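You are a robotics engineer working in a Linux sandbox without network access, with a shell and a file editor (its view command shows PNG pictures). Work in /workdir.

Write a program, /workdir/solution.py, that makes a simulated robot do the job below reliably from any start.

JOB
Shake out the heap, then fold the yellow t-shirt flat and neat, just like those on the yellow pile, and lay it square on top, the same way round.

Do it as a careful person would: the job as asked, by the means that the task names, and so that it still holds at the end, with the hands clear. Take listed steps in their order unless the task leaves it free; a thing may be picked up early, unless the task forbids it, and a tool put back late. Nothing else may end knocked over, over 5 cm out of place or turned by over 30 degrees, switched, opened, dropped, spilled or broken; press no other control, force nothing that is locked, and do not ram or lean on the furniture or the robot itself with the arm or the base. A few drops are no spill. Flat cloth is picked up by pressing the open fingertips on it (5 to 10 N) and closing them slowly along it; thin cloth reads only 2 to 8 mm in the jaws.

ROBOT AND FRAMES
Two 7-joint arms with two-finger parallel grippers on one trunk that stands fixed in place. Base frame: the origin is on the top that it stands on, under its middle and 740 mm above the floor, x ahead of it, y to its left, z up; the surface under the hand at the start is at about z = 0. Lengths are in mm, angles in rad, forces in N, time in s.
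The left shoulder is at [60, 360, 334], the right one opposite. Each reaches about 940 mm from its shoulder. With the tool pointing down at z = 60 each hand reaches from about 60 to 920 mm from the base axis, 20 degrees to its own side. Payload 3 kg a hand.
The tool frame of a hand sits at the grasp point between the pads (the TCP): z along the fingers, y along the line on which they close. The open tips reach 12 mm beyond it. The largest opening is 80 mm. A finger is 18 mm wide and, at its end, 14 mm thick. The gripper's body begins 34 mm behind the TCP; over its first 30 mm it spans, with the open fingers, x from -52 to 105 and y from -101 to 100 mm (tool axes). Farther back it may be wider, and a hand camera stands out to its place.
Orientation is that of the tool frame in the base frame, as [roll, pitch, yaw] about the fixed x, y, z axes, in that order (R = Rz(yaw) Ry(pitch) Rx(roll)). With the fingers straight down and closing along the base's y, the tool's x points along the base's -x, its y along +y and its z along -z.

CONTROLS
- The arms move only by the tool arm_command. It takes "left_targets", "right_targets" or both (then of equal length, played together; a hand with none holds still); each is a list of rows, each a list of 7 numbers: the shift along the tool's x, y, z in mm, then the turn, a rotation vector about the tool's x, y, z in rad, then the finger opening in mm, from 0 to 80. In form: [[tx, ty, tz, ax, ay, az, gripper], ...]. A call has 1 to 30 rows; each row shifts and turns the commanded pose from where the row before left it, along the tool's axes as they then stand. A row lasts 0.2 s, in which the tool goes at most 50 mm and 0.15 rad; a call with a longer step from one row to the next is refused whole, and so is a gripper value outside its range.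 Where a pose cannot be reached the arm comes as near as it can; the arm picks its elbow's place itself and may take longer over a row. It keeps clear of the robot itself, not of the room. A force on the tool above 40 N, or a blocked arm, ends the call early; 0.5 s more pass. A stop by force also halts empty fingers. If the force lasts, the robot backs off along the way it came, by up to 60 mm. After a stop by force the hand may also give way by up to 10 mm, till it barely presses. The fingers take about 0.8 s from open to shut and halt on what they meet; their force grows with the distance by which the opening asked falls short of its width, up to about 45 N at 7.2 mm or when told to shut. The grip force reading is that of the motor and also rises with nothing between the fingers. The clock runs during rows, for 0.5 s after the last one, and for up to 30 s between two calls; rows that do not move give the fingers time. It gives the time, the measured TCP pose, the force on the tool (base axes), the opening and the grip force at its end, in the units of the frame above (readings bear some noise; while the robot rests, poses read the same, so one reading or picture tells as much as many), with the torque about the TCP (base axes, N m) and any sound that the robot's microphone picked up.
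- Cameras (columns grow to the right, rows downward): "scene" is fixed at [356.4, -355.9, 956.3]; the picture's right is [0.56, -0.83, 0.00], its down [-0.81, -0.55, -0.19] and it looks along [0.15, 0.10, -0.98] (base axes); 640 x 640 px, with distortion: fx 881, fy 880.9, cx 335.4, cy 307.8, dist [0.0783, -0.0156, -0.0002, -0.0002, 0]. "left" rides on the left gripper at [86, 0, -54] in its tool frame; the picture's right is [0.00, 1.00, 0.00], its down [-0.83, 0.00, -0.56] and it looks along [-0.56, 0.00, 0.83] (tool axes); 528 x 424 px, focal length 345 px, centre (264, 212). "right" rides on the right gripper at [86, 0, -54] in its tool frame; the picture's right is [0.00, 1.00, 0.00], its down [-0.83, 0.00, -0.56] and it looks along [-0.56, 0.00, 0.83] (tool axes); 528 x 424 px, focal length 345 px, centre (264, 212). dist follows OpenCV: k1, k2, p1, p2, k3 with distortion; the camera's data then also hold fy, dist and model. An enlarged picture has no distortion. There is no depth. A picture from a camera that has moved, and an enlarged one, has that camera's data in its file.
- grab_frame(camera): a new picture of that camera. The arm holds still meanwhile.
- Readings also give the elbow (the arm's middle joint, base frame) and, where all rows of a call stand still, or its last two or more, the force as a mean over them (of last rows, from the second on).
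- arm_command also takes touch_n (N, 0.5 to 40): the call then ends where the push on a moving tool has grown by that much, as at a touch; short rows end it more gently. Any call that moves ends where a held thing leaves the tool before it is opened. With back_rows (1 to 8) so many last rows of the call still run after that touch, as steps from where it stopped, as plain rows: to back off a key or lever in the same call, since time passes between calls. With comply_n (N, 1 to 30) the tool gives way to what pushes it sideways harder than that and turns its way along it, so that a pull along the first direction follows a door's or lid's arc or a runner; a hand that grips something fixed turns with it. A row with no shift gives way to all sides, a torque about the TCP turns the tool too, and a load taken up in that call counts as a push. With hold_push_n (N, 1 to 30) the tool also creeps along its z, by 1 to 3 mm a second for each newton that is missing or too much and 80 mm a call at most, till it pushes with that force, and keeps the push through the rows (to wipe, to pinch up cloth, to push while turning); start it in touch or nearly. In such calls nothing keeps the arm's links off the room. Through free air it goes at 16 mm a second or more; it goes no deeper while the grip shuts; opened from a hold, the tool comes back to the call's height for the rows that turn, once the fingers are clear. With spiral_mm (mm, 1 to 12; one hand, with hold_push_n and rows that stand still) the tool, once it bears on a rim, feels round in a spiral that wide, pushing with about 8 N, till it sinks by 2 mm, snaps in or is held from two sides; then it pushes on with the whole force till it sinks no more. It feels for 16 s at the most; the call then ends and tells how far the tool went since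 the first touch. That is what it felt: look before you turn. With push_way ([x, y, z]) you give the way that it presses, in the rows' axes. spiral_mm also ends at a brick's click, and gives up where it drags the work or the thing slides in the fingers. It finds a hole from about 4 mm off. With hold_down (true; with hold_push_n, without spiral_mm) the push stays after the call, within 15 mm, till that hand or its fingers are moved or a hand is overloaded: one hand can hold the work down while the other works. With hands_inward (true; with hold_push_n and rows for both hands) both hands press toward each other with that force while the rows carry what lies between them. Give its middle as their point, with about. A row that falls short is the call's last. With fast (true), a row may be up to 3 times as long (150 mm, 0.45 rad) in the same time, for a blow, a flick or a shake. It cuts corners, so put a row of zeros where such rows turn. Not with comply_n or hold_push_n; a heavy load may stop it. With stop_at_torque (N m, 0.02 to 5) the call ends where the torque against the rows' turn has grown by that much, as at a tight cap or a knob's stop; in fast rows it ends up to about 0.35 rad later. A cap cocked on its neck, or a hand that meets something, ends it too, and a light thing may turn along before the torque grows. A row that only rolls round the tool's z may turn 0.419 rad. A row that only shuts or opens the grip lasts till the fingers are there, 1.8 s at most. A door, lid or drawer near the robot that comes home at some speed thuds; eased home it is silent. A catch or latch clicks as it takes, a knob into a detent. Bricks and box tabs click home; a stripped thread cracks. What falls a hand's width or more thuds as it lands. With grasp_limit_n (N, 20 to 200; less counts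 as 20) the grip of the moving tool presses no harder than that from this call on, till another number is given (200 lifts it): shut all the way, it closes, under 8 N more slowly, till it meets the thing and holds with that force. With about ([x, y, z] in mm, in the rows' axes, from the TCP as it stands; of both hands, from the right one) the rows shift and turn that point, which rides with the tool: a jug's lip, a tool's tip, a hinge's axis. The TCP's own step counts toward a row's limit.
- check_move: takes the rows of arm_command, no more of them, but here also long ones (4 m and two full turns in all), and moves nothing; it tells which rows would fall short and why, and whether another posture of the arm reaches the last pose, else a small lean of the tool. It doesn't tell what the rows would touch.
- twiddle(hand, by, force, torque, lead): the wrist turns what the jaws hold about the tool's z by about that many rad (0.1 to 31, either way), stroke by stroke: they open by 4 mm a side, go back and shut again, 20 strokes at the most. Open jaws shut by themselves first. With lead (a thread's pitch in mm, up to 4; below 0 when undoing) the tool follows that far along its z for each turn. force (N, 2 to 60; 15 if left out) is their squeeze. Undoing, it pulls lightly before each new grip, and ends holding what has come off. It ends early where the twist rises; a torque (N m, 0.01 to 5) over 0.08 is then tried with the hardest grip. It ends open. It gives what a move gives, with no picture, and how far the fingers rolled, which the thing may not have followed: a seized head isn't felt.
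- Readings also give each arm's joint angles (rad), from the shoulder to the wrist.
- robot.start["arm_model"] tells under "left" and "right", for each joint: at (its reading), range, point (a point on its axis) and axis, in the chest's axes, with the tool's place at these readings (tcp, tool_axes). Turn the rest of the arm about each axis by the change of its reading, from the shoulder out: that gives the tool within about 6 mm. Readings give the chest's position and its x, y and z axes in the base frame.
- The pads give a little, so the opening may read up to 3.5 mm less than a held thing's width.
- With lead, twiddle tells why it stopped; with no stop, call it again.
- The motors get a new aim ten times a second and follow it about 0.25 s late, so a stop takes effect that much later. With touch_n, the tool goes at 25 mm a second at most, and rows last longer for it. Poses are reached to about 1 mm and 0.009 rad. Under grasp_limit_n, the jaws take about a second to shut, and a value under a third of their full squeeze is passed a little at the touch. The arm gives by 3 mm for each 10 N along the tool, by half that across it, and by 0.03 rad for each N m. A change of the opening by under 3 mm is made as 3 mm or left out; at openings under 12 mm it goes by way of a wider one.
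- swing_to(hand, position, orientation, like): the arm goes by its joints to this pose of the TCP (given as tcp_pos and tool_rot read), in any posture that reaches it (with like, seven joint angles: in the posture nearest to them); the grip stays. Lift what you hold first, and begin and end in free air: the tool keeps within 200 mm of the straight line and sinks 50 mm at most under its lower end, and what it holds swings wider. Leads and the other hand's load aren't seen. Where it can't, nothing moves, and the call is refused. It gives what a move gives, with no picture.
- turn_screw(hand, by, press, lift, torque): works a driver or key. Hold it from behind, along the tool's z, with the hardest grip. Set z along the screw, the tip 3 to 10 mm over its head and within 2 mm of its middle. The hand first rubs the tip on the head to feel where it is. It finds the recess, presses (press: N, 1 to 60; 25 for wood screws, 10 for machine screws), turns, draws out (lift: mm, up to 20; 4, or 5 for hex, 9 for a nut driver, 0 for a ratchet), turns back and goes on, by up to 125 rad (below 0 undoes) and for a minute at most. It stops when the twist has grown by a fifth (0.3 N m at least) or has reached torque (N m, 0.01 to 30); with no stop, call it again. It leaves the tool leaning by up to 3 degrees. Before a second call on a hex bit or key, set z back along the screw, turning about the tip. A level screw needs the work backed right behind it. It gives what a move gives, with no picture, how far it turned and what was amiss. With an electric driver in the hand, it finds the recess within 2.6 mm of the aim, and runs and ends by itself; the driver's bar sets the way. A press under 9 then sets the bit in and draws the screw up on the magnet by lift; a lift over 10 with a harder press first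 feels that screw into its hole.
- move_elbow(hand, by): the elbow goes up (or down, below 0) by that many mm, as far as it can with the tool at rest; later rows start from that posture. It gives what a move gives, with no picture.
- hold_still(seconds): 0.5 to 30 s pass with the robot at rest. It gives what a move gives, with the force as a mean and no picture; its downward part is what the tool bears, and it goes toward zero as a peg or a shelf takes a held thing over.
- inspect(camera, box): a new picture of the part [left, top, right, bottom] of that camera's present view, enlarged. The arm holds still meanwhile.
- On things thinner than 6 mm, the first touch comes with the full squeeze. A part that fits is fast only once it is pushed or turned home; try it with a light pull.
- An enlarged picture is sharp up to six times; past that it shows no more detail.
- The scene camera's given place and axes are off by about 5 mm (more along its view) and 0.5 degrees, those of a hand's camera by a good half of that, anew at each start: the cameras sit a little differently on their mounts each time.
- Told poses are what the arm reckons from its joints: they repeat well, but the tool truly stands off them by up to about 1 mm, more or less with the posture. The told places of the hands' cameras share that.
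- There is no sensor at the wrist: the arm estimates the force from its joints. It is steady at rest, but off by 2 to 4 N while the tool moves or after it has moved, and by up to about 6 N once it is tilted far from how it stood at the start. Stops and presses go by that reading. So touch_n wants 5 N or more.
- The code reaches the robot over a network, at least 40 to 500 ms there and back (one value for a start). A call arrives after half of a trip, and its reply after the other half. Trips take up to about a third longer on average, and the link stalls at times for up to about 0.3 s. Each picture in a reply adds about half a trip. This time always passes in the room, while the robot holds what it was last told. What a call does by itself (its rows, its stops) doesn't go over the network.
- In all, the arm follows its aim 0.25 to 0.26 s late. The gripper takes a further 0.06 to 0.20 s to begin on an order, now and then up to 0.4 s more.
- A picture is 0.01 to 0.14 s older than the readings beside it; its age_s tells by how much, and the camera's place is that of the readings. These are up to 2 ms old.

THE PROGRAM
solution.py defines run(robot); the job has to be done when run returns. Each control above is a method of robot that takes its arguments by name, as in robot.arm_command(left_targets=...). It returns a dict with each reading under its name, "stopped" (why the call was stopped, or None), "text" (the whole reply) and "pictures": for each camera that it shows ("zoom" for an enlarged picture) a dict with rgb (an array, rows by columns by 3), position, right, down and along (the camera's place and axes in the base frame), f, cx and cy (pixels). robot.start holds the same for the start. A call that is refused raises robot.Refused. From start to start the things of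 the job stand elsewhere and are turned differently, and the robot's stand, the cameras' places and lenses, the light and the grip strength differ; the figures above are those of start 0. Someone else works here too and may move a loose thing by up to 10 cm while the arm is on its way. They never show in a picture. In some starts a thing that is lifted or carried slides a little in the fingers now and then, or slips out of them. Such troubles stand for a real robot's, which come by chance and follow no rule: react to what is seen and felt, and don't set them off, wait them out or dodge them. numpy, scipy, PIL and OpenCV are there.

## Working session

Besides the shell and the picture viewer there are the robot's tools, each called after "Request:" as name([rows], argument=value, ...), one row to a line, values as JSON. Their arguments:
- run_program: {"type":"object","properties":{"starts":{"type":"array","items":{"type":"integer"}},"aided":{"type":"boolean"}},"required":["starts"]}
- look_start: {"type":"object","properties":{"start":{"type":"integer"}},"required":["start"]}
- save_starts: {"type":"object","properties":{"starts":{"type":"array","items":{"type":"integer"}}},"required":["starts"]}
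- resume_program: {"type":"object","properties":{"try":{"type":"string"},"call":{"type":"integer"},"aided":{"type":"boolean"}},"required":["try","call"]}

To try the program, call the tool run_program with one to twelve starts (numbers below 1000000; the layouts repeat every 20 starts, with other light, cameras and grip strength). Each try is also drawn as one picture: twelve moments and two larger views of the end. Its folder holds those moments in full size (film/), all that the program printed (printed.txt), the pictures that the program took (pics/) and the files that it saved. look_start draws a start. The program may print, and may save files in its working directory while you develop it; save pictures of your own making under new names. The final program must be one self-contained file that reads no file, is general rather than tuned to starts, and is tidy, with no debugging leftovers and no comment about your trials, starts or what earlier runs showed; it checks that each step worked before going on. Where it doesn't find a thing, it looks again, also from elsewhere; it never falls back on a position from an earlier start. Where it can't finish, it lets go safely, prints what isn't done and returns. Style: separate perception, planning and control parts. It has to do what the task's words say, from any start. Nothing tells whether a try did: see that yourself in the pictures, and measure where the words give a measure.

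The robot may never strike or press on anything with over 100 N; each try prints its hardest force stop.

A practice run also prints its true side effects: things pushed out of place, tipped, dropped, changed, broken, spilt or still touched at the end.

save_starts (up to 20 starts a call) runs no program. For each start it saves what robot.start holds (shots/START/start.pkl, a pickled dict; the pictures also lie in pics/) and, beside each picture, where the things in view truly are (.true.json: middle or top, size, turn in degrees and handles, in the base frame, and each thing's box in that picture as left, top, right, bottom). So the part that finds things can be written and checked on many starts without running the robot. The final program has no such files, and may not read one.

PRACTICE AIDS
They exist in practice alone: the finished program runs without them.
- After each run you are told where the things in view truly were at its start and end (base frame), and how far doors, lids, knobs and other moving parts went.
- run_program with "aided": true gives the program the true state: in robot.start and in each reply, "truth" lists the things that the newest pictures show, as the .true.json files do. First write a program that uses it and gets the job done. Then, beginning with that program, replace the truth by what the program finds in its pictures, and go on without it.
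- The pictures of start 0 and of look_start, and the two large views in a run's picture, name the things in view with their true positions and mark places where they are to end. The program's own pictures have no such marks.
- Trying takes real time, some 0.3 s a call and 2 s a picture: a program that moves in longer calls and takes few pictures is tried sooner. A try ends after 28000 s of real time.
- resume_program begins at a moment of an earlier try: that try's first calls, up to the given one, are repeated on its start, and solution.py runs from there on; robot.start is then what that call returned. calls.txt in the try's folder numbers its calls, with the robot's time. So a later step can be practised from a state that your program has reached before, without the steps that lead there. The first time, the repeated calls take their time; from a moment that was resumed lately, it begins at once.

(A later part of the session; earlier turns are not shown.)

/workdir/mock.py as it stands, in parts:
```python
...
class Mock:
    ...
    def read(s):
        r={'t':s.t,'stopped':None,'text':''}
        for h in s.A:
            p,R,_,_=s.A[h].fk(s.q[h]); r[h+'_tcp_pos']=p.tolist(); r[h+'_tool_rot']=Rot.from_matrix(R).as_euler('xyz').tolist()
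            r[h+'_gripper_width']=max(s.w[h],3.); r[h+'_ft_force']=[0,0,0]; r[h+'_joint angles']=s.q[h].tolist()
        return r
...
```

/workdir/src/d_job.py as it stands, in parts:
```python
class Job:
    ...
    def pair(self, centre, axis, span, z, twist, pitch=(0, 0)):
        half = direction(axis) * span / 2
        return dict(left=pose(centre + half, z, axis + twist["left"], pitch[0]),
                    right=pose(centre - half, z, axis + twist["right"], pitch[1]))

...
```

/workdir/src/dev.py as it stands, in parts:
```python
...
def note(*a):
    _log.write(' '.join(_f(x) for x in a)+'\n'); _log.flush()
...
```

View /workdir/view/a.png

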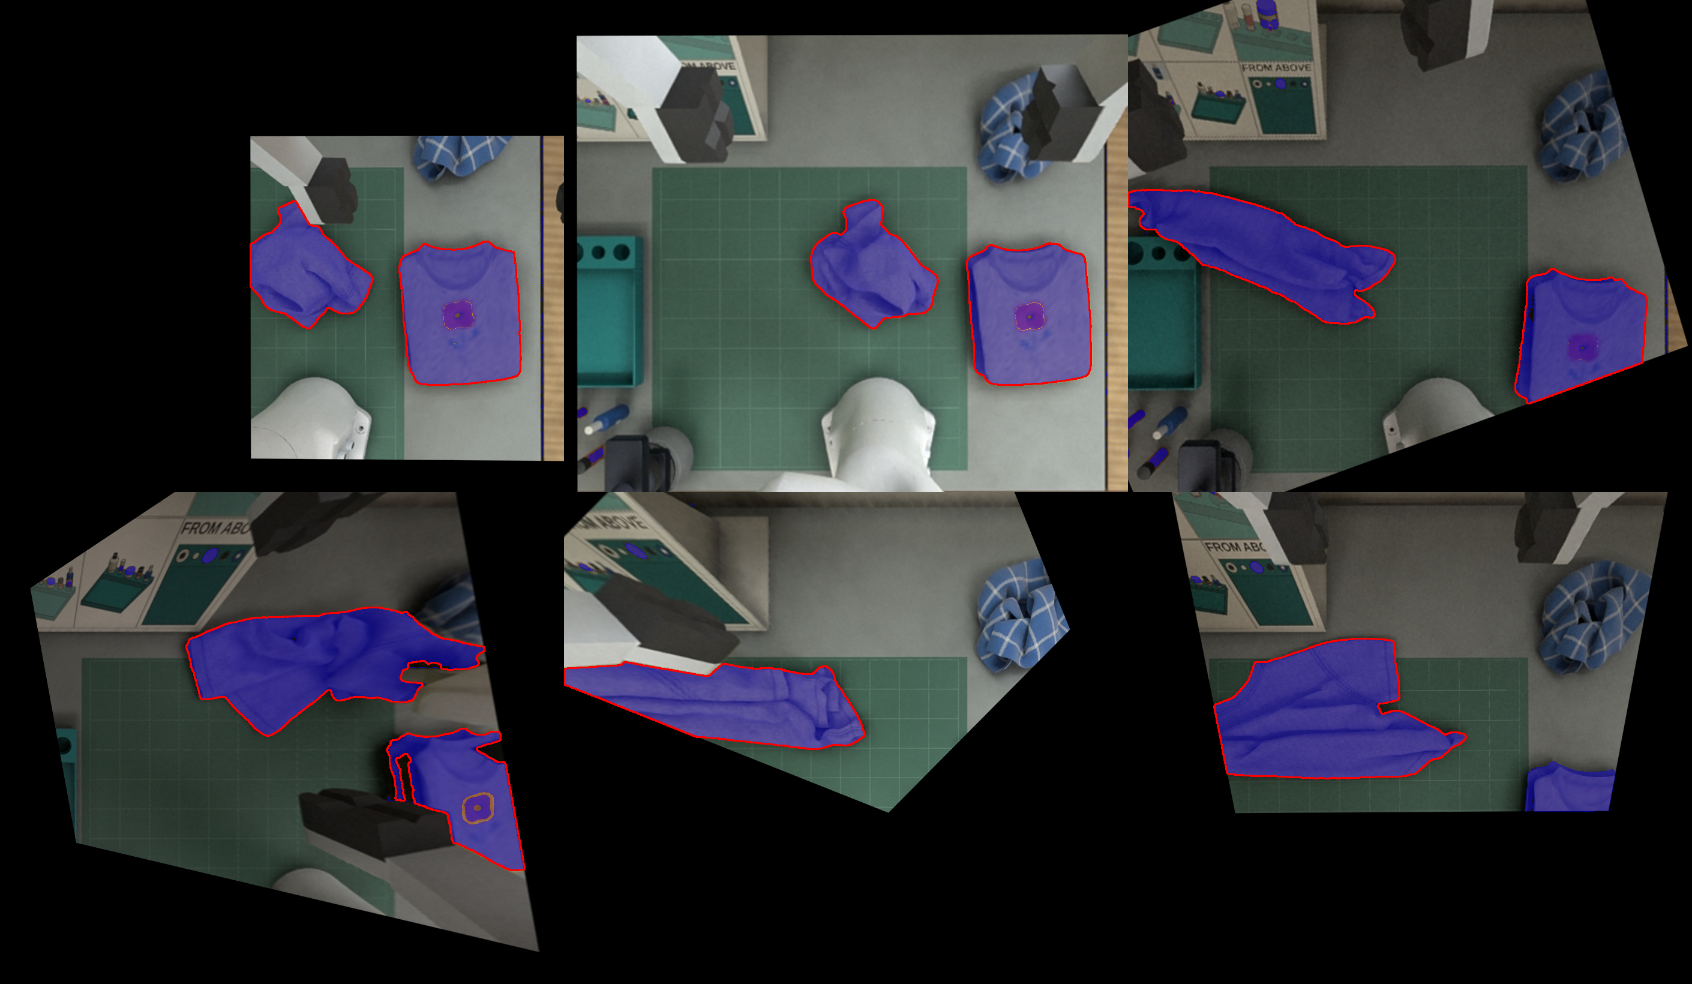

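```bash
cd /workdir && ls -la . src runs && cat build.sh && cat src/a_control.py
```

```text
.:
total 92
drwxr-xr-x  8 agent agent  4096 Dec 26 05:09 .
drwxr-xr-x 22 root  root   4096 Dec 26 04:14 ..
-rw-r--r--  1 agent agent   102 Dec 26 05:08 build.sh
-rw-r--r--  1 agent agent  1210 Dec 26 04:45 e1.py
-rw-r--r--  1 agent agent  2734 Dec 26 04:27 kin.py
-rw-r--r--  1 agent agent  3514 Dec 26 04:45 lib0.py
-rw-r--r--  1 agent agent     0 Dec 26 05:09 log.txt
-rw-r--r--  1 agent agent  2857 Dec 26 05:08 mock.py
-rw-r--r--  1 agent agent   933 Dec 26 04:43 mont.py
drwxr-xr-x  2 agent agent  4096 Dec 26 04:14 pics
drwxr-xr-x 12 agent agent  4096 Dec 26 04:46 runs
drwxr-xr-x 22 agent agent  4096 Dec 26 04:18 shots
-rw-r--r--  1 agent agent 21103 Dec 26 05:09 solution.py
drwxr-xr-x  2 agent agent  4096 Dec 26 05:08 src
drwxr-xr-x  3 agent agent  4096 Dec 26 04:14 start0
-rw-r--r--  1 agent agent   886 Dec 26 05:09 t_mock.py
-rw-r--r--  1 agent agent   845 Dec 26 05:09 t_see.py
-rw-r--r--  1 agent agent  1608 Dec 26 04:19 tools.py
drwxr-xr-x  2 agent agent  4096 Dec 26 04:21 view

runs:
total 48
drwxr-xr-x 12 agent agent 4096 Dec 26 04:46 .
drwxr-xr-x  8 agent agent 4096 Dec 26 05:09 ..
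drwxr-xr-x  3 agent agent 4096 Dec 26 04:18 002_start1
drwxr-xr-x  4 agent agent 4096 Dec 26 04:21 003_start1
drwxr-xr-x  4 agent agent 4096 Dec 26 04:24 004_start1
drwxr-xr-x  4 agent agent 4096 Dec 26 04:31 005_start1
drwxr-xr-x  4 agent agent 4096 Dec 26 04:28 005_start2
drwxr-xr-x  4 agent agent 4096 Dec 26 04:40 006_start0
drwxr-xr-x  4 agent agent 4096 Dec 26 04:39 006_start1
drwxr-xr-x  4 agent agent 4096 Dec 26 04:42 006_start2
drwxr-xr-x  4 agent agent 4096 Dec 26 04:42 006_start3
drwxr-xr-x  4 agent agent 4096 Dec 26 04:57 007_start0

src:
total 36
drwxr-xr-x 2 agent agent 4096 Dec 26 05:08 .
drwxr-xr-x 8 agent agent 4096 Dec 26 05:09 ..
-rw-r--r-- 1 agent agent 6220 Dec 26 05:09 a_control.py
-rw-r--r-- 1 agent agent 3763 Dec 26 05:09 b_see.py
-rw-r--r-- 1 agent agent 2430 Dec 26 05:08 c_plan.py
-rw-r--r-- 1 agent agent 7049 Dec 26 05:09 d_job.py
-rw-r--r-- 1 agent agent 1641 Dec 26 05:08 dev.py
cd /workdir; cat src/a_control.py src/b_see.py src/c_plan.py src/d_job.py $1 src/dev.py > solution.py
import numpy as np
import cv2
from scipy.spatial.transform import Rotation

HANDS = ("left", "right")
SHOULDER = {"left": np.array([60.0, 360.0, 334.0]), "right": np.array([60.0, -360.0, 334.0])}


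class Setback(Exception):
    """A step did not work; the hands let go and the shirt is looked at anew."""


def unit(v):
    v = np.asarray(v, float)
    return v / max(np.linalg.norm(v), 1e-9)


def heading(v):
    return float(np.degrees(np.arctan2(v[1], v[0])))


def direction(degrees):
    return np.array([np.cos(np.radians(degrees)), np.sin(np.radians(degrees))])


def left_of(v):
    return np.array([-v[1], v[0]])


def wrap(degrees, period=360.0):
    return (degrees + period / 2) % period - period / 2


def at(xy, z):
    return np.array([xy[0], xy[1], z], float)


def pose(xy, z, yaw, pitch=0.0, roll=0.0):
    """A hand's pose. With all angles 0 the fingers point down, close along y and the camera is on
    the -x side; pitch leans the fingers toward the camera's side, roll toward the hand's left."""
    return np.array([xy[0], xy[1], z, yaw, pitch, roll], float)


def tool_axes(p):
    return Rotation.from_euler("ZYX", p[3:], degrees=True).as_matrix() @ np.diag([-1.0, 1.0, -1.0])


class Arms:
    """Moves the hands through poses and keeps their last readings."""

    def __init__(self, robot):
        self.robot = robot
        self.readings = robot.start
        self.opening = {h: 80.0 if self.width(h) > 20 else 0.0 for h in HANDS}
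        self.yaw = {h: 0.0 for h in HANDS}
        self.yaw = {h: self.pose(h)[3] for h in HANDS}

    def width(self, hand):
        return self.readings[hand + "_gripper_width"]

    def axes(self, hand):
        return Rotation.from_euler("xyz", self.readings[hand + "_tool_rot"]).as_matrix()

    def pose(self, hand):
        turn = Rotation.from_matrix(self.axes(hand) @ np.diag([-1.0, 1.0, -1.0]))
        yaw, pitch, roll = turn.as_euler("ZYX", degrees=True)
        yaw = self.yaw[hand] + wrap(yaw - self.yaw[hand])
        return np.array([*self.readings[hand + "_tcp_pos"], yaw, pitch, roll])

    def send(self, rows, **options):
        self.readings = self.robot.arm_command(**{h + "_targets": r for h, r in rows.items()}, **options)
        for hand in rows:
            self.opening[hand] = rows[hand][-1][6]
        return self.readings["stopped"]

    def follow(self, *legs):
        """Runs legs (poses by hand, with 'speed' in mm/s, 'rows' at least and 'open' in mm) in one go."""
        hands = [h for h in HANDS if any(h in leg for leg in legs)]
        now = {h: self.pose(h) for h in hands}
        grip = {h: self.opening[h] for h in hands}
        rows = {h: [] for h in hands}
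        samples = {h: [] for h in hands}
        for leg in legs:
            goal = {h: np.asarray(leg.get(h, now[h]), float) for h in hands}
            step = leg.get("speed", 240.0) * 0.2
            turn = min(24.0, max(8.0, step / 5.5))
            count = leg.get("rows", 1)
            for h in hands:
                change = goal[h] - now[h]
                count = max(count, int(np.ceil(np.linalg.norm(change[:3]) / step)),
                            int(np.ceil(np.abs(change[3:]).sum() / turn)))
                if h in leg and "open" in leg:
                    grip[h] = float(leg["open"])
            for h in hands:
                for k in range(1, count + 1):
                    a, b = (now[h] + (goal[h] - now[h]) * i / count for i in (k - 1, k))
                    axes = tool_axes(a)
                    spin = Rotation.from_matrix(axes.T @ tool_axes(b)).as_rotvec()
                    rows[h].append([*(axes.T @ (b[:3] - a[:3])).tolist(), *spin.tolist(), grip[h]])
                    samples[h].append(b)
            now = goal
        total = len(rows[hands[0]])
        for first in range(0, total, 30):
            part = {h: rows[h][first:first + 30] for h in hands}
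            every = np.array([r for h in hands for r in part[h]])
            fast = bool(np.linalg.norm(every[:, :3], axis=1).max() > 49.5
                        or np.linalg.norm(every[:, 3:6], axis=1).max() > 0.149)
            stopped = self.send(part, **({"fast": True} if fast else {}))
            aim = {h: samples[h][min(first + 30, total) - 1] for h in hands}
            for h in hands:
                self.yaw[h] = aim[h][3]
            if stopped:
                raise Setback(stopped)
            for h in hands:
                if np.linalg.norm(self.pose(h)[:3] - aim[h][:3]) > 15:
                    raise Setback("the %s hand fell short" % h)

    def pinch(self, grips, opening=40.0, push=6.0):
        """Presses the open fingertips on the cloth at the given poses and closes them along it."""
        above = {h: g + [0, 0, 110, 0, 0, 0] for h, g in grips.items()}
        near = {h: g + [0, 0, 7, 0, 0, 0] for h, g in grips.items()}
        self.follow(dict(above, speed=550, open=opening), dict(above), dict(near))
        for attempt in range(3):
            for hands in self._push_groups(grips):
                way = (self.axes(hands[0]).T @ [0, 0, -1.0]).tolist()
                still = [[0, 0, 0, 0, 0, 0, opening]] * 4
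                close = CLOSE(opening)
                stopped = self.send({h: still + close for h in hands}, hold_push_n=push, push_way=way)
                if stopped:
                    raise Setback(stopped)
            return

    @staticmethod
    def _push_groups(grips):
        hands = list(grips)
        if len(hands) == 2 and np.abs(grips["left"][4:] - grips["right"][4:]).max() > 12:
            return [[h] for h in hands]
        return [hands]

    def raised(self, hand, by):
        return self.pose(hand) + [0, 0, by, 0, 0, 0]

    def let_go(self, hands, opening=40.0):
        here = {h: self.pose(h) for h in hands}
        self.follow(dict(here, open=opening), dict({h: self.raised(h, 110) for h in hands}, speed=280))

    def picture(self, camera):
        return self.robot.grab_frame(camera=camera)["pictures"][camera]


VAR=0
def CLOSE(opening):
    if VAR==0: return [[0,0,0,0,0,0,0.]]
    if VAR==1: return [[0,0,0,0,0,0,opening/2],[0,0,0,0,0,0,0.]]
    return [[0.3*(-1)**i,0,0,0,0,0,float(w)] for i,w in enumerate(np.linspace(opening,0,7)[1:])]+[[0,0,0,0,0,0,0.]]
```

```bash
cd /workdir && cat src/b_see.py src/c_plan.py
```

```text
# ---------------------------------------------------------------- perception

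MAP_X, MAP_Y = (-60, 760), (-780, 160)


def project(picture, points):
    d = np.asarray(points, float) - picture["position"]
    depth = np.maximum(d @ picture["along"], 1e-6)
    return (picture["cx"] + picture["f"] * (d @ picture["right"]) / depth,
            picture["cy"] + picture["f"] * (d @ picture["down"]) / depth)


def plan_view(picture, z):
    """The picture laid out on the plane at height z: one pixel a millimetre, column = x, row = y."""
    x, y = np.meshgrid(np.arange(*MAP_X), np.arange(*MAP_Y))
    u, v = project(picture, np.dstack([x, y, np.full(x.shape, z)]))
    return cv2.remap(np.ascontiguousarray(picture["rgb"]), u.astype("f4"), v.astype("f4"), cv2.INTER_LINEAR)


MAP_ORIGIN = np.array([MAP_X[0], MAP_Y[0]], float)


def disc(radius):
    return cv2.getStructuringElement(cv2.MORPH_ELLIPSE, (2 * radius + 1, 2 * radius + 1))


def yellow(rgb):
    r, g, b = cv2.split(cv2.GaussianBlur(rgb, (0, 0), 0.8).astype("f4") + 1)
    return ((np.minimum(r, g) - b) / np.maximum(r, g) > 0.3) & (r > 0.9 * g) & (g > 18)


def red(rgb):
    r, g, b = cv2.split(cv2.GaussianBlur(rgb, (0, 0), 1.0).astype("f4") + 1)
    return (r > 1.7 * g) & (r > 1.7 * b) & (r > 35)


class Patch:
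    """A connected piece of yellow cloth in a plan view."""

    def __init__(self, contour, view):
        self.outline = contour[:, 0] + MAP_ORIGIN
        self.mask = np.zeros(view.shape[:2], "u1")
        cv2.drawContours(self.mask, [contour], 0, 1, -1)
        self.area = float(self.mask.sum())
        self.centre = np.argwhere(self.mask).mean(0)[::-1] + MAP_ORIGIN
        self.view = view

    def inward(self, point, radius=40):
        """The direction from an outline point into the cloth."""
        inside = np.argwhere(self.mask)[:, ::-1] + MAP_ORIGIN - point
        return unit(inside[np.linalg.norm(inside, axis=1) < radius].mean(0))

    def fill(self, point, radius=40):
        inside = np.argwhere(self.mask)[:, ::-1] + MAP_ORIGIN - point
        return (np.linalg.norm(inside, axis=1) < radius).sum() / (np.pi * radius ** 2)

    def farthest_from(self, point):
        return self.outline[np.linalg.norm(self.outline - point, axis=1).argmax()]

    def extreme(self, way):
        return self.outline[(self.outline @ way).argmax()]


def cloth_patches(picture, z=4.0, without=None):
    view = plan_view(picture, z)
    mask = (yellow(view) | red(view)).astype("u1")
    if without is not None:
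        mask[without > 0] = 0
    mask = cv2.morphologyEx(cv2.morphologyEx(mask, cv2.MORPH_CLOSE, disc(2)), cv2.MORPH_OPEN, disc(3))
    contours, _ = cv2.findContours(mask, cv2.RETR_EXTERNAL, cv2.CHAIN_APPROX_NONE)
    return [Patch(c, view) for c in contours if cv2.contourArea(c) > 12000]


class Pile:
    def __init__(self, patch, top):
        (x, y), size, angle = cv2.minAreaRect(patch.outline.astype("f4"))
        self.centre, self.top = np.array([x, y]), top
        self.size = np.sort(size)
        self.heading = angle + (0 if size[0] > size[1] else 90)
        self.outline = cv2.convexHull(patch.outline.astype("f4"))[:, 0]

    def hides(self, picture, z):
        """What the pile covers of that picture's plan view at height z."""
        eye = picture["position"]
        shadow = [eye[:2] + (self.outline - eye[:2]) * (eye[2] - z) / (eye[2] - h) for h in (0, self.top)]
        mask = np.zeros((MAP_Y[1] - MAP_Y[0], MAP_X[1] - MAP_X[0]), "u1")
        cv2.fillConvexPoly(mask, cv2.convexHull((np.vstack(shadow) - MAP_ORIGIN).astype("i4")), 1)
        return cv2.dilate(mask, disc(7))


def find_pile(picture):
    patches = cloth_patches(picture, 40.0)
    return Pile(max(patches, key=lambda p: (red(p.view) & (p.mask > 0)).sum()), 42.0)


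# ---------------------------------------------------------------- planning

SURVEY = pose((430, -240), 500, 0, 34)
PARK = pose((400, 300), 420, -30)
# Low, clear table between the arms, as a polygon; the hands' bodies stay over it.
ROOM = np.array([(60, -40), (120, 70), (120, 300), (535, 300), (535, -190), (725, -190), (725, -740), (-50, -740),
                 (-50, -490), (165, -470), (165, -260), (60, -230)], "f4")
HAND_OUTLINE = np.array([(105, 30, -34), (105, -30, -34), (32, 100, -34), (32, -100, -34), (-32, 100, -34),
                         (-32, -100, -34), (-52, 0, -34)], float)


def wrist_reach(hand, p):
    """How far the wrist's centre lies from the shoulder."""
    fingers = tool_axes(p)[:, 2]
    flange = p[:3] - 207 * fingers
    out = at(unit((flange - SHOULDER[hand])[:2]), 0)
    return np.linalg.norm(flange - 88 * unit(out - (out @ fingers) * fingers) - SHOULDER[hand])


def plan_pinch(hand, point, closing, yaw_near=None):
    """The pose in which the hand best pinches at a point, closing along a heading; and its cost."""
    bearing = heading(point - SHOULDER[hand][:2])
    best = (np.inf, None)
    for swerve in (0, 15, -15, 30, -30, 45, -45, 60, -60, 90):
        for half_turn in (0, 180):
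            yaw = bearing + wrap(closing - 90 + swerve + half_turn - bearing)
            if abs(yaw - bearing) > 125:
                continue
            for pitch in (0, 10, 20, 30, 40, -10):
                lean = np.radians(pitch)
                p = pose(point + direction(yaw) * 8 * np.sin(lean), 12 * np.cos(lean) + 9 * abs(np.sin(lean)) + 2, yaw, pitch)
                reach = [wrist_reach(hand, p + [0, 0, z, 0, 0, 0]) for z in (0, 60, 120)]
                if min(reach) < 235 or max(reach) > 700:
                    continue
                body = p[:3] + HAND_OUTLINE @ tool_axes(p).T
                room = min(cv2.pointPolygonTest(ROOM, (float(x), float(y)), True) for x, y, _ in body)
                cost = abs(swerve) + 0.6 * abs(pitch) + 0.1 * abs(yaw - (bearing if yaw_near is None else yaw_near)) + 3 * max(0, -room)
                if cost < best[0]:
                    best = (cost, p)
    return best[1], best[0]


def tip_pinch(hand, cloth, tip, inset=20):
    inward = cloth.inward(tip)
    grip, _ = plan_pinch(hand, tip + inset * inward, heading(inward) + 90)
    if grip is None:
        raise Setback("the %s hand cannot reach the cloth" % hand)
    return grip
```

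```bash
cd /workdir && cat src/d_job.py src/dev.py
```

```text
class Job:
    def __init__(self, robot):
        self.arms = Arms(robot)
        self.pile_mask = None

    def survey(self, name=''):
        arms = self.arms
        arms.follow(dict(left=PARK, right=SURVEY, speed=550, open=80), dict(right=SURVEY))
        picture = arms.picture("right")
        patches = cloth_patches(picture, without=self.pile.hides(picture, 4.0))
        if not patches:
            raise Setback("no shirt in view")
        cloth = max(patches, key=lambda p: p.area)
        note('look', name, 'area', cloth.area)
        return cloth

    def holding(self, hands):
        for h in hands:
            if self.arms.width(h) < 1.0:
                raise Setback("nothing in the %s hand" % h)

    def shake(self, poses, stroke, times=2):
        away = {h: p + [*stroke, 0, 0, 0] for h, p in poses.items()}
        return [dict(away, speed=745), dict(away), dict(poses, speed=745), dict(poses)] * times

    def hang_and_lay(self, grip):
        arms = self.arms
        arms.pinch({"right": grip})
        self.holding(["right"])
        top = pose((340, -130), 640, 35, -10)
        end = np.array([560.0, -440.0])
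        way = direction(125)
        arms.follow(dict(right=grip + [0, 0, 150, 0, 0, 0], speed=400), dict(right=top, speed=500),
                    *self.shake({"right": top}, (0, 0, -145), 3))
        arms.follow(dict(right=pose(end + 500 * way, 530, 35, 0), speed=300), dict(right=pose(end + 500 * way, 530, 35, 0), rows=2),
                    dict(right=pose(end + 40 * way, 40, 0, 0), speed=300), dict(right=pose(end, 25, 0, 0)))
        self.holding(["right"])
        arms.let_go(["right"])

    def pair(self, centre, axis, span, z, twist, pitch=(0, 0)):
        half = direction(axis) * span / 2
        return dict(left=pose(centre + half, z, axis + twist["left"], pitch[0]),
                    right=pose(centre - half, z, axis + twist["right"], pitch[1]))

    def take_two(self, grips):
        self.arms.pinch(grips)
        self.holding(HANDS)
        line = (grips["left"] - grips["right"])[:2]
        axis = 90 + wrap(heading(line) - 90)
        return (grips["left"] + grips["right"])[:2] / 2, axis, np.linalg.norm(line), {h: grips[h][3] - axis for h in HANDS}

    def spread(self, grips, depth, laid):
        """Lifts by two points, shakes, and lays the cloth down trailing away from the robot."""
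        arms = self.arms
        centre, axis, span, twist = self.take_two(grips)
        end, axis2 = np.array([262.0, -232.0]), 110
        out = direction(axis2 - 90)
        def fit(h, centre, z):
            return None
        twist2 = {"left": np.clip(axis2 + twist["left"], -130, 10) - axis2, "right": np.clip(axis2 + twist["right"], -30, 30) - axis2}
        top = self.pair(end + 150 * out, axis2, span, depth + 150, twist2)
        arms.follow(dict(self.pair(centre, axis, span, 150, twist, (grips["left"][4], grips["right"][4])), speed=350), dict(top, speed=350),
                    *self.shake(top, (0, 0, -120), 2))
        start = self.pair(end + (laid + 30) * out, axis2, span, depth + 30, twist2)
        low = self.pair(end, axis2, span, max(depth - laid, 30), twist2, (0, 20))
        arms.follow(dict(start), dict(start, rows=2), dict(low), self.pair(end, axis2, span, 30, twist2, (0, 20)))
        self.holding(HANDS)
        arms.let_go(HANDS)
        return low["left"][:2], low["right"][:2], out

    def run(self):
        arms = self.arms
        global VAR
        VAR = int(abs(arms.pose('left')[0]) * 10) % 3
        note('variant', VAR)
        arms.follow(dict({h: np.maximum(arms.pose(h), [-np.inf, -np.inf, 370, -np.inf, -np.inf, -np.inf]) for h in HANDS}, speed=500),
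                    dict(left=PARK, right=pose((250, -550), 380, 0, 34), speed=500), dict(left=PARK))
        self.pile = find_pile(arms.picture("right"))
        note('pile', self.pile.centre, self.pile.heading, self.pile.size)
        cloth = self.survey('heap')
        hull = cv2.convexHull(cloth.outline.astype("f4"))[:, 0]
        def merit(p):
            return cloth.fill(p) * 200 + plan_pinch("right", p + 20 * cloth.inward(p), heading(cloth.inward(p)) + 90)[1] * 0.5
        tips = cv2.approxPolyDP(hull[:, None], 6, True)[:, 0]
        tip = min(tips, key=merit)
        for k in range(4):
            note('hang from', tip)
            self.hang_and_lay(tip_pinch("right", cloth, tip))
            cloth = self.survey('cone')
            apex = cloth.extreme(direction(-55))
            tip = cloth.farthest_from(apex)
            length = np.linalg.norm(tip - apex)
            note('length', length, apex, tip)
            if length > 485:
                break
        a, b, out = self.spread({"left": tip_pinch("left", cloth, tip), "right": tip_pinch("right", cloth, apex)}, 270, 250)
        cloth = self.survey('diag')
        along = unit(a - b)
        ends = {"left": cloth.extreme(along), "right": cloth.extreme(-along)}
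        third = cloth.extreme(out)
        share = (third - ends["right"]) @ along / ((ends["left"] - ends["right"]) @ along)
        note('third', third, share, (third - b) @ out)
        ends["left" if share > 0.5 else "right"] = third
        a, b, out = self.spread({h: tip_pinch(h, cloth, ends[h]) for h in HANDS}, 330, 200)
        cloth = self.survey('top')
        along = unit(a - b)
        ends = {"left": cloth.extreme(unit(1.5 * out + along)), "right": cloth.extreme(unit(1.5 * out - along))}
        note('hem', ends, np.linalg.norm(ends["left"] - ends["right"]))
        self.hem_lay(cloth, ends)
        cloth = self.survey('flat')

    def hem_lay(self, cloth, ends):
        arms = self.arms
        along = unit(ends["left"] - ends["right"])
        inward = left_of(along) * np.sign(left_of(along) @ (cloth.centre - ends["left"]))
        grips = {}
        for h, sign in (("left", -1), ("right", 1)):
            grips[h] = plan_pinch(h, ends[h] + sign * 18 * along + 12 * inward, heading(inward), heading(along) + (180 if h == "left" else 0) - (360 if h == 'left' else 0))[0]
        note('hem grips', grips)
        centre, axis, span, twist = self.take_two(grips)
        theta = -65
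        u = direction(theta)
        hem = np.array([320.0, -45.0])
        twist2 = {"left": twist["left"], "right": twist["right"]}
        top = self.pair(np.array([400.0, -200.0]), 70, span, 540, twist2, (-20, 0))
        arms.follow(dict(self.pair(centre, axis, span, 150, twist), speed=350), dict(top, speed=350), *self.shake(top, (0, 0, -110), 2))
        arms.picture("left"); arms.picture("right"); arms.picture("scene")
        start = self.pair(hem + 400 * u, 45, span, 420, twist2, (0, 10))
        start["left"][3:] = (-55 , -75, 0)
        mid = self.pair(hem + 200 * u, 28, span, 220, twist2, (0, 15))
        mid["left"][3:] = (-80 , -25, 0)
        low = self.pair(hem + 10 * u, 25, span, 22, twist2, (0, 10))
        low["left"][3] = -110
        arms.follow(dict(start), dict(start, rows=2), dict(mid), dict(low))
        self.holding(HANDS)
        arms.let_go(HANDS)


def run(robot):
    Job(robot).run()


import time as _t, json as _j, traceback as _tb
_log=open('log.txt','w')
def _f(x):
    if isinstance(x,dict): return '{'+' '.join(f'{k}:{_f(v)}' for k,v in x.items())+'}'
    if isinstance(x,(list,tuple,np.ndarray)): return '['+' '.join(_f(v) for v in x)+']'
    if isinstance(x,(float,np.floating)): return '%.0f'%x if abs(x)>=20 else '%.2f'%x
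    return str(x)
def note(*a):
    _log.write(' '.join(_f(x) for x in a)+'\n'); _log.flush()
class _Spy:
    def __init__(s,r): s._r=r; s.start=r.start; s.Refused=r.Refused; s.n=0; s.t0=_t.time()
    def __getattr__(s,name):
        def call(**kw):
            r=getattr(s._r,name)(**kw); s.n+=1
            if 'left_tcp_pos' in r:
                hs=[h for h in HANDS if h+'_targets' in kw] or HANDS
                note(' #%d t=%.1f/%d'%(s.n,r['t'],_t.time()-s.t0),'PUSH' if 'hold_push_n' in kw else '',*[f"{h[0]}{_f(r[h+'_tcp_pos'])} w{r[h+'_gripper_width']} F{np.round(r[h+'_ft_force']).astype(int).tolist()} q3={r[h+'_joint angles'][2]:.1f}" for h in hs],(r['stopped'] or '')[:110],*[l[:200] for l in r['text'].split('\n') if 'out of reach' in l or 'sound' in l or 'heard' in l])
            elif 'truth' in r:
                T=r['truth']; T=T['things'] if isinstance(T,dict) else T
                for t in T:
                    if t['name']=='yellow t-shirt': note(' #%d TRUE'%s.n,kw.get('camera'),t.get('own_corners'),t.get('neck'),t.get('lies_open'),t.get('top_z'),'box',t.get('corners'))
            return r
        return call
_run=run
def run(robot):
    try: _run(_Spy(robot))
    except Exception as e:
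        note('EXC',_tb.format_exc()[-600:]); print('EXC',repr(e)[:150])
```

```bash
cd /workdir && cat mock.py t_mock.py kin.py tools.py mont.py t_see.py
```

```text
"""Kinematics-only stand-in for the robot, to check paths offline."""
import numpy as np,kin,copy
from scipy.spatial.transform import Rotation as Rot
def segd(a,b,c,d):
    s=np.linspace(0,1,9)[:,None]; P=a+(b-a)*s; Q=c+(d-c)*s
    return np.linalg.norm(P[:,None]-Q[None],axis=2).min()
class Mock:
    class Refused(Exception): pass
    def __init__(s,pics=None,verbose=True):
        s.A={'left':kin.L,'right':kin.Rr}; s.q={h:a.q0.copy() for h,a in s.A.items()}; s.w={h:80. for h in s.A}; s.t=0
        s.cmd={h:s.A[h].fk(s.q[h])[:2] for h in s.A}; s.start=s.read(); s.pics=pics; s.verbose=verbose; s.bad=0
    def read(s):
        r={'t':s.t,'stopped':None,'text':''}
        for h in s.A:
            p,R,_,_=s.A[h].fk(s.q[h]); r[h+'_tcp_pos']=p.tolist(); r[h+'_tool_rot']=Rot.from_matrix(R).as_euler('xyz').tolist()
            r[h+'_gripper_width']=max(s.w[h],3.); r[h+'_ft_force']=[0,0,0]; r[h+'_joint angles']=s.q[h].tolist()
        return r
    def caps(s,h):
        p,R,P,_=s.A[h].fk(s.q[h]); z=R[:,2]
        return [(P[0]*[1,1,0],P[0],80),(P[0],P[3],75),(P[3],P[4],62),(P[4],p-207*z,55),(p-250*z,p-100*z,50),(p-66*z-70*R[:,1],p-66*z+70*R[:,1],34),(p-60*z,p-60*z+85*R[:,0],25)]
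    def arm_command(s,left_targets=None,right_targets=None,fast=False,**kw):
        T={h:t for h,t in(('left',left_targets),('right',right_targets)) if t}; n=len(next(iter(T.values()))); assert n<=30
        err={h:0 for h in T}; mar={h:(9,0) for h in T}; gap=(1e9,); own={h:1e9 for h in T}; jump=0
        for i in range(n):
            for h in T:
                r=T[h][i]; k=3 if fast else 1
                assert np.linalg.norm(r[:3])<=50*k and np.linalg.norm(r[3:6])<=.15*k and 0<=r[6]<=80,r
                p,R=s.cmd[h]; p=p+R@r[:3]; R=R@Rot.from_rotvec(r[3:6]).as_matrix(); s.cmd[h]=(p,R); s.w[h]=r[6]
                q0=s.q[h]; s.q[h],ep,er=s.A[h].ik(p,R,s.q[h],25); err[h]=max(err[h],ep,er*200); jump=max(jump,np.abs(s.q[h]-q0).max())
                m=np.minimum(s.q[h]-s.A[h].lim[:,0],s.A[h].lim[:,1]-s.q[h]); mar[h]=min(mar[h],(round(m.min(),2),int(m.argmin())+1))
                C=s.caps(h); own[h]=min(own[h],min(segd(a[0],a[1],b[0],b[1])-a[2]-b[2] for a in C[:2] for b in C[4:]))
            Cl,Cr=s.caps('left'),s.caps('right')
            gap=min(gap,min((round(segd(a[0],a[1],b[0],b[1])-a[2]-b[2]),i,ia,ib) for ia,a in enumerate(Cl) for ib,b in enumerate(Cr)))
        s.t+=n*.2+.5
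        flag=max(err.values())>3 or min(m[0] for m in mar.values())<0.05 or gap[0]<25 or min(own.values())<20
        s.bad+=flag
        if s.verbose or flag: print('BAD ' if flag else '    ','t=%.1f'%s.t,n,{h[0]:(s.cmd[h][0].round().astype(int).tolist(),'err %.0f'%err[h],'mar %.2f j%d'%mar[h],'own %.0f'%own[h],'q3 %.1f'%s.q[h][2]) for h in T},'gap',gap,'jump %.2f'%jump)
        return s.read()
    def grab_frame(s,camera): return {'pictures':{camera:None}}
import numpy as np,cv2,mock,os
os.system('sh build.sh'); os.chdir('/tmp')
G={}; exec(open('/workdir/solution.py').read(),G)
def patch(poly):
    m=np.zeros((940,820),'u1'); cv2.fillPoly(m,[(np.array(poly)-G['MAP_ORIGIN']).astype('i4')],1)
    c=cv2.findContours(m,cv2.RETR_EXTERNAL,cv2.CHAIN_APPROX_NONE)[0][0]; return G['Patch'](c,np.zeros((940,820,3),'u1'))
for diag in ([(170,5),(350,-470),(500,-230),(540,-270),(430,-120)],[(170,5),(350,-470),(450,-220),(470,-70),(400,-40)]):
  seq=[[(214,-361),(305,-461),(426,-356),(342,-251)],[(572,-456),(380,-100),(270,-20),(200,-100)],diag,[(170,5),(350,-470),(380,-350),(500,-291),(384,-15),(300,-40)],[(170,5),(350,-470),(500,-291)]]
  it=iter(seq); G['cloth_patches']=lambda p,**k:[patch(next(it))]; G['find_pile']=lambda p:type('P',(),dict(centre=0,heading=0,size=0,hides=lambda *a:None))()
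  G['_run'](mock.Mock(verbose=False)); print()
import pickle,numpy as np
from scipy.spatial.transform import Rotation as Rot
from lib0 import tool,Rz,Ry,Rx,DOWN
S=pickle.load(open('/workdir/shots/0/start.pkl','rb'))
def rod(a,t):
    K=np.array([[0,-a[2],a[1]],[a[2],0,-a[0]],[-a[1],a[0],0]])
    return np.eye(3)+np.sin(t)*K+(1-np.cos(t))*K@K
class Arm:
    def __init__(s,h):
        m=S['arm_model'][h]; s.q0=np.array(m['at']); s.lim=np.array(m['range'])
        s.pt=np.array(m['point'])+[0,0,333.8]; s.ax=np.array(m['axis']); s.ax/=np.linalg.norm(s.ax,axis=1)[:,None]
        s.tcp=np.array(m['tcp'])+[0,0,333.8]; s.R=np.array(m['tool_axes']).T
    def fk(s,q):
        R=np.eye(3);t=np.zeros(3);P=[];A=[]
        for i in range(7):
            P.append(R@s.pt[i]+t);A.append(R@s.ax[i])
            r=rod(s.ax[i],q[i]-s.q0[i]); t=t+R@(s.pt[i]-r@s.pt[i]); R=R@r
        return R@s.tcp+t,R@s.R,np.array(P),np.array(A)
    def ik(s,p,R,q,it=40,rest=None):
        q=np.array(q,float)
        for k in range(it):
            pc,Rc,P,A=s.fk(q)
            e=np.r_[(p-pc)/300,Rot.from_matrix(R@Rc.T).as_rotvec()]
            if np.linalg.norm(e)<1e-3 and k>2: break
            J=np.vstack([np.cross(A,pc-P).T/300,A.T])
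            Ji=J.T@np.linalg.inv(J@J.T+1e-3*np.eye(6))
            mid=s.lim.mean(1);half=(s.lim[:,1]-s.lim[:,0])/2
            g=-0.3*((q-mid)/half)**9; g[2]-=0.03*q[2]
            dq=Ji@e+(np.eye(7)-Ji@J)@g*(k<it-10)
            dq*=min(1,0.3/np.abs(dq).max())
            q=np.clip(q+dq,s.lim[:,0],s.lim[:,1])
        return q,np.linalg.norm(e[:3])*300,np.linalg.norm(e[3:])
    def path(s,q,W,verbose=True):
        for p,R in W:
            p=np.array(p,float);p0,R0,_,_=s.fk(q);rv=Rot.from_matrix(R0.T@R).as_rotvec()
            n=int(max(np.linalg.norm(p-p0)/45,np.linalg.norm(rv)/.14))+1;worst=0;mm=9
            for i in range(1,n+1):
                q,ep,er=s.ik(p0+(p-p0)*i/n,R0@Rot.from_rotvec(rv*i/n).as_matrix(),q,20); worst=max(worst,ep,er*300)
                mm=min(mm,np.minimum(q-s.lim[:,0],s.lim[:,1]-q).min())
            if verbose: print(p,'err %.0f margin %.2f'%(worst,mm),q.round(2),'elbow',s.fk(q)[2][3].round(),'wrist',s.fk(q)[2][4].round())
        return q
L=Arm('left');Rr=Arm('right')
if __name__=='__main__':
    print(L.fk([0.934, -0.972, -0.593, 2.618, 0.145, 1.051, -1.143])[0], '[379.9, 200.2, 449.5]')
    print(Rr.fk([-0.834, -1.115, 1.21, 3.03, 1.157, 1.161, -0.719])[0],'[324.7, -349.4, 167.6]')
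    L.path(L.q0,[([420,-50,400],tool(-45)),([315,-345,200],tool(-60)),([315,-345,10],tool(-60)),([340,-200,620],tool(-60,-20)),([340,-200,720],tool(-60,-70))])
    Rr.path(Rr.q0,[([400,-600,400],tool(0)),([400,-450,400],tool(90,-60)),([350,-200,380],tool(90,-90)),([350,-200,720],tool(60,-70)),([350,-200,150],tool(70,-70))])
import pickle,cv2,json,numpy as np
def load(path):
    p=json.load(open(path.replace('.png','.json')))
    p={k:(np.array(v) if isinstance(v,list) else v) for k,v in p.items()}
    p['rgb']=cv2.imread(path)[:,:,::-1].copy()
    return p
def project(p,P):
    d=np.asarray(P,float)-p['position']
    z=d@p['along']; x=d@p['right']/z; y=d@p['down']/z
    if 'dist' in p:
        k1,k2,p1,p2,k3=p['dist']; r2=x*x+y*y
        s=1+k1*r2+k2*r2*r2+k3*r2**3
        x,y=x*s+2*p1*x*y+p2*(r2+2*x*x), y*s+p1*(r2+2*y*y)+2*p2*x*y
        z=np.where(r2>1,-1,z)
    return p['cx']+p['f']*x, p['cy']+p.get('fy',p['f'])*y, z
def ortho(p,x0=-100,x1=800,y0=-850,y1=450,z=0,s=1.0):
    xs=np.arange(x1,x0,-s); ys=np.arange(y1,y0,-s)
    X,Y=np.meshgrid(xs,ys,indexing='ij')
    u,v,d=project(p,np.dstack([X,Y,np.full_like(X,z)]))
    h,w=p['rgb'].shape[:2]
    ok=(d>0)&(u>=0)&(u<w-1)&(v>=0)&(v<h-1)
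    im=cv2.remap(p['rgb'],u.astype('f4'),v.astype('f4'),cv2.INTER_LINEAR)
    im[~ok]=0
    return im,ok
def grid(im,x1=800,y1=450,s=1.0,step=100):
    im=im.copy();h,w=im.shape[:2]
    for x in range(-1000,1500,step):
        r=int((x1-x)/s)
        if 0<=r<h: cv2.line(im,(0,r),(w,r),(255,255,255),1) if False else None; cv2.putText(im,str(x),(2,r+4),0,0.45,(255,80,80),1)
        for y in range(-1500,1500,step):
            c=int((y1-y)/s)
            if 0<=r<h and 0<=c<w: cv2.drawMarker(im,(c,r),(255,80,80),cv2.MARKER_CROSS,7,1)
    for y in range(-1500,1500,step):
        c=int((y1-y)/s)
        if 0<=c<w: cv2.putText(im,str(y),(c-15,12),0,0.45,(255,80,80),1)
    return im
def save(n,im): cv2.imwrite(n,im[:,:,::-1])
import sys,glob,cv2,numpy as np,os
def tile(files,cols,size,out,gain=1.25):
    ims=[]
    for f in files:
        im=cv2.imread(f); h,w=im.shape[:2]; k=min(size[0]/w,size[1]/h)
        im=cv2.resize(im,(int(w*k),int(h*k)),interpolation=cv2.INTER_AREA if k<1 else cv2.INTER_CUBIC)
        t=np.zeros((size[1],size[0],3),'u1'); t[:im.shape[0],:im.shape[1]]=np.clip(im*gain,0,255)
        p=f.split('/'); cv2.putText(t,(p[1].split('start')[-1] if len(p)>2 else '')+':'+p[-1][:-4],(3,15),0,0.5,(255,0,255),1 if size[0]<300 else 2)
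        ims.append(t)
    while len(ims)%cols: ims.append(np.zeros_like(ims[0]))
    cv2.imwrite(out,np.vstack([np.hstack(ims[i:i+cols]) for i in range(0,len(ims),cols)]))
if __name__=='__main__':
    cols=int(sys.argv[1]); s=[int(x) for x in sys.argv[2].split('x')]; s=s*2 if len(s)==1 else s
    files=[f for f in sys.argv[3:] if '/000_' not in f]
    tile(files,cols,s,'view/a.png'); print(len(files))
import os,sys,numpy as np,cv2,tools
def lib():
    os.system('sh /workdir/build.sh'); d=os.getcwd(); os.chdir('/tmp'); G={}; exec(open('/workdir/solution.py').read(),G); os.chdir(d); return G
if __name__=='__main__':
  G=lib(); ims=[]
  for f in ['runs/003_start1/pics/004_right.png','runs/003_start1/pics/006_right.png','runs/007_start0/pics/057_right.png','runs/006_start2/pics/024_left.png','runs/006_start1/pics/010_right.png','runs/007_start0/pics/041_right.png']:
    p=tools.load(f); v=G['plan_view'](p,4); m=G['yellow'](v)|G['red'](v); o=v.copy(); o[m]=o[m]//2+[0,0,120]
    for P in G['cloth_patches'](p): cv2.polylines(o,[(P.outline-G['MAP_ORIGIN']).astype('i4')],True,(255,0,0),2)
    ims.append(cv2.resize(o.transpose(1,0,2)[::-1,::-1],None,fx=.6,fy=.6))
  tools.save('view/a.png',np.vstack([np.hstack(ims[:3]),np.hstack(ims[3:])]))
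```

View /workdir/start0/pics/000_scene.png

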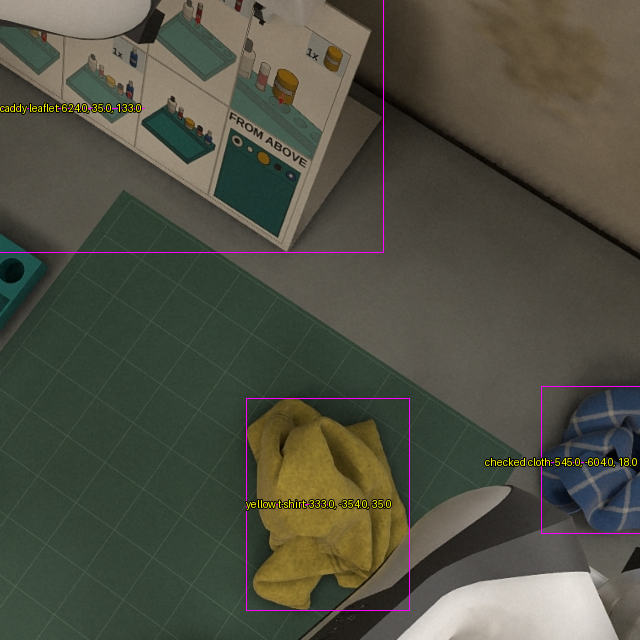

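```bash
cd /workdir && python - <<'E'
import re
s=open('src/d_job.py').read()
s=s.replace('''mid = self.pair(hem + 200 * u, 28, span, 220, twist2, (0, 15))''','''mid = self.pair(hem + 200 * u, 28, span, 220, twist2, (0, 22))''')
s=s.replace('''low = self.pair(hem + 10 * u, 25, span, 22, twist2, (0, 10))''','''low = self.pair(hem + 10 * u, 25, span, 22, twist2, (0, 22))
        note('twist', twist2, low)''')
open('src/d_job.py','w').write(s)
E
python t_mock.py; cat /tmp/log.txt; cat shots/0/pics/000_scene.true.json | head -c 3000
```

```text
variant 2
pile 0 0 0
look heap area 22395
hang from [426 -356]
look cone area 39705
length 530 [572 -456] [270 -20]
look diag area 68521
third [540 -270] 0.24 248
look top area 70868
hem {left:[384 -15.00] right:[500 -291]} 299
hem grips {left:[380 -36 14.00 -67 0.00 0.00] right:[482 -279 14.00 113 0.00 0.00]}
twist {left:-180 right:-0.00} {left:[444 1.59 22 -155 0.00 0.00] right:[205 -110 22 25 22 0.00]}
look flat area 52228
variant 2
pile 0 0 0
look heap area 22395
hang from [426 -356]
look cone area 39705
length 530 [572 -456] [270 -20]
look diag area 71966
third [470 -70] 0.66 251
look top area 70868
hem {left:[384 -15.00] right:[500 -291]} 299
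hem grips {left:[380 -36 14.00 -67 0.00 0.00] right:[482 -279 14.00 113 0.00 0.00]}
twist {left:-180 right:-0.00} {left:[444 1.59 22 -155 0.00 0.00] right:[205 -110 22 25 22 0.00]}
look flat area 52228
{"time_s": 0.0, "things": [{"name": "yellow t-shirt", "centre": [333.0, -354.0, 35.0], "corners": [[214.0, -361.0, 11.0], [305.0, -461.0, 2.0], [426.0, -356.0, 7.0], [342.0, -251.0, 7.0]], "top_z": 117.0, "own_corners": [[377.0, -362.0, 1.0], [327.0, -382.0, 2.0], [218.0, -364.0, 1.0], [373.0, -297.0, 1.0]], "lies_open": 0.18, "neck": [304.0, -354.0, 56.0], "box": [246, 398, 409, 610]}, {"name": "caddy leaflet", "centre": [624.0, 35.0, 133.0], "size": [420.0, 193.0, 265.0], "yaw": -90.0, "tilt": 0, "foot_top_z": [0.0, 265.0], "box": [-5, -33, 383, 252]}, {"name": "checked cloth", "centre": [545.0, -604.0, 18.0], "corners": [[454.0, -569.0, 37.0], [600.0, -737.0, 6.0], [635.0, -626.0, 21.0], [499.0, -525.0, 8.0]], "top_z": 49.0, "own_corners": [[558.0, -573.0, 1.0], [454.0, -569.0, 37.0], [487.0, -541.0, 25.0], [600.0, -737.0, 6.0]], "lies_open": 0.3, "box": [541, 386, 674, 533]}]}
```

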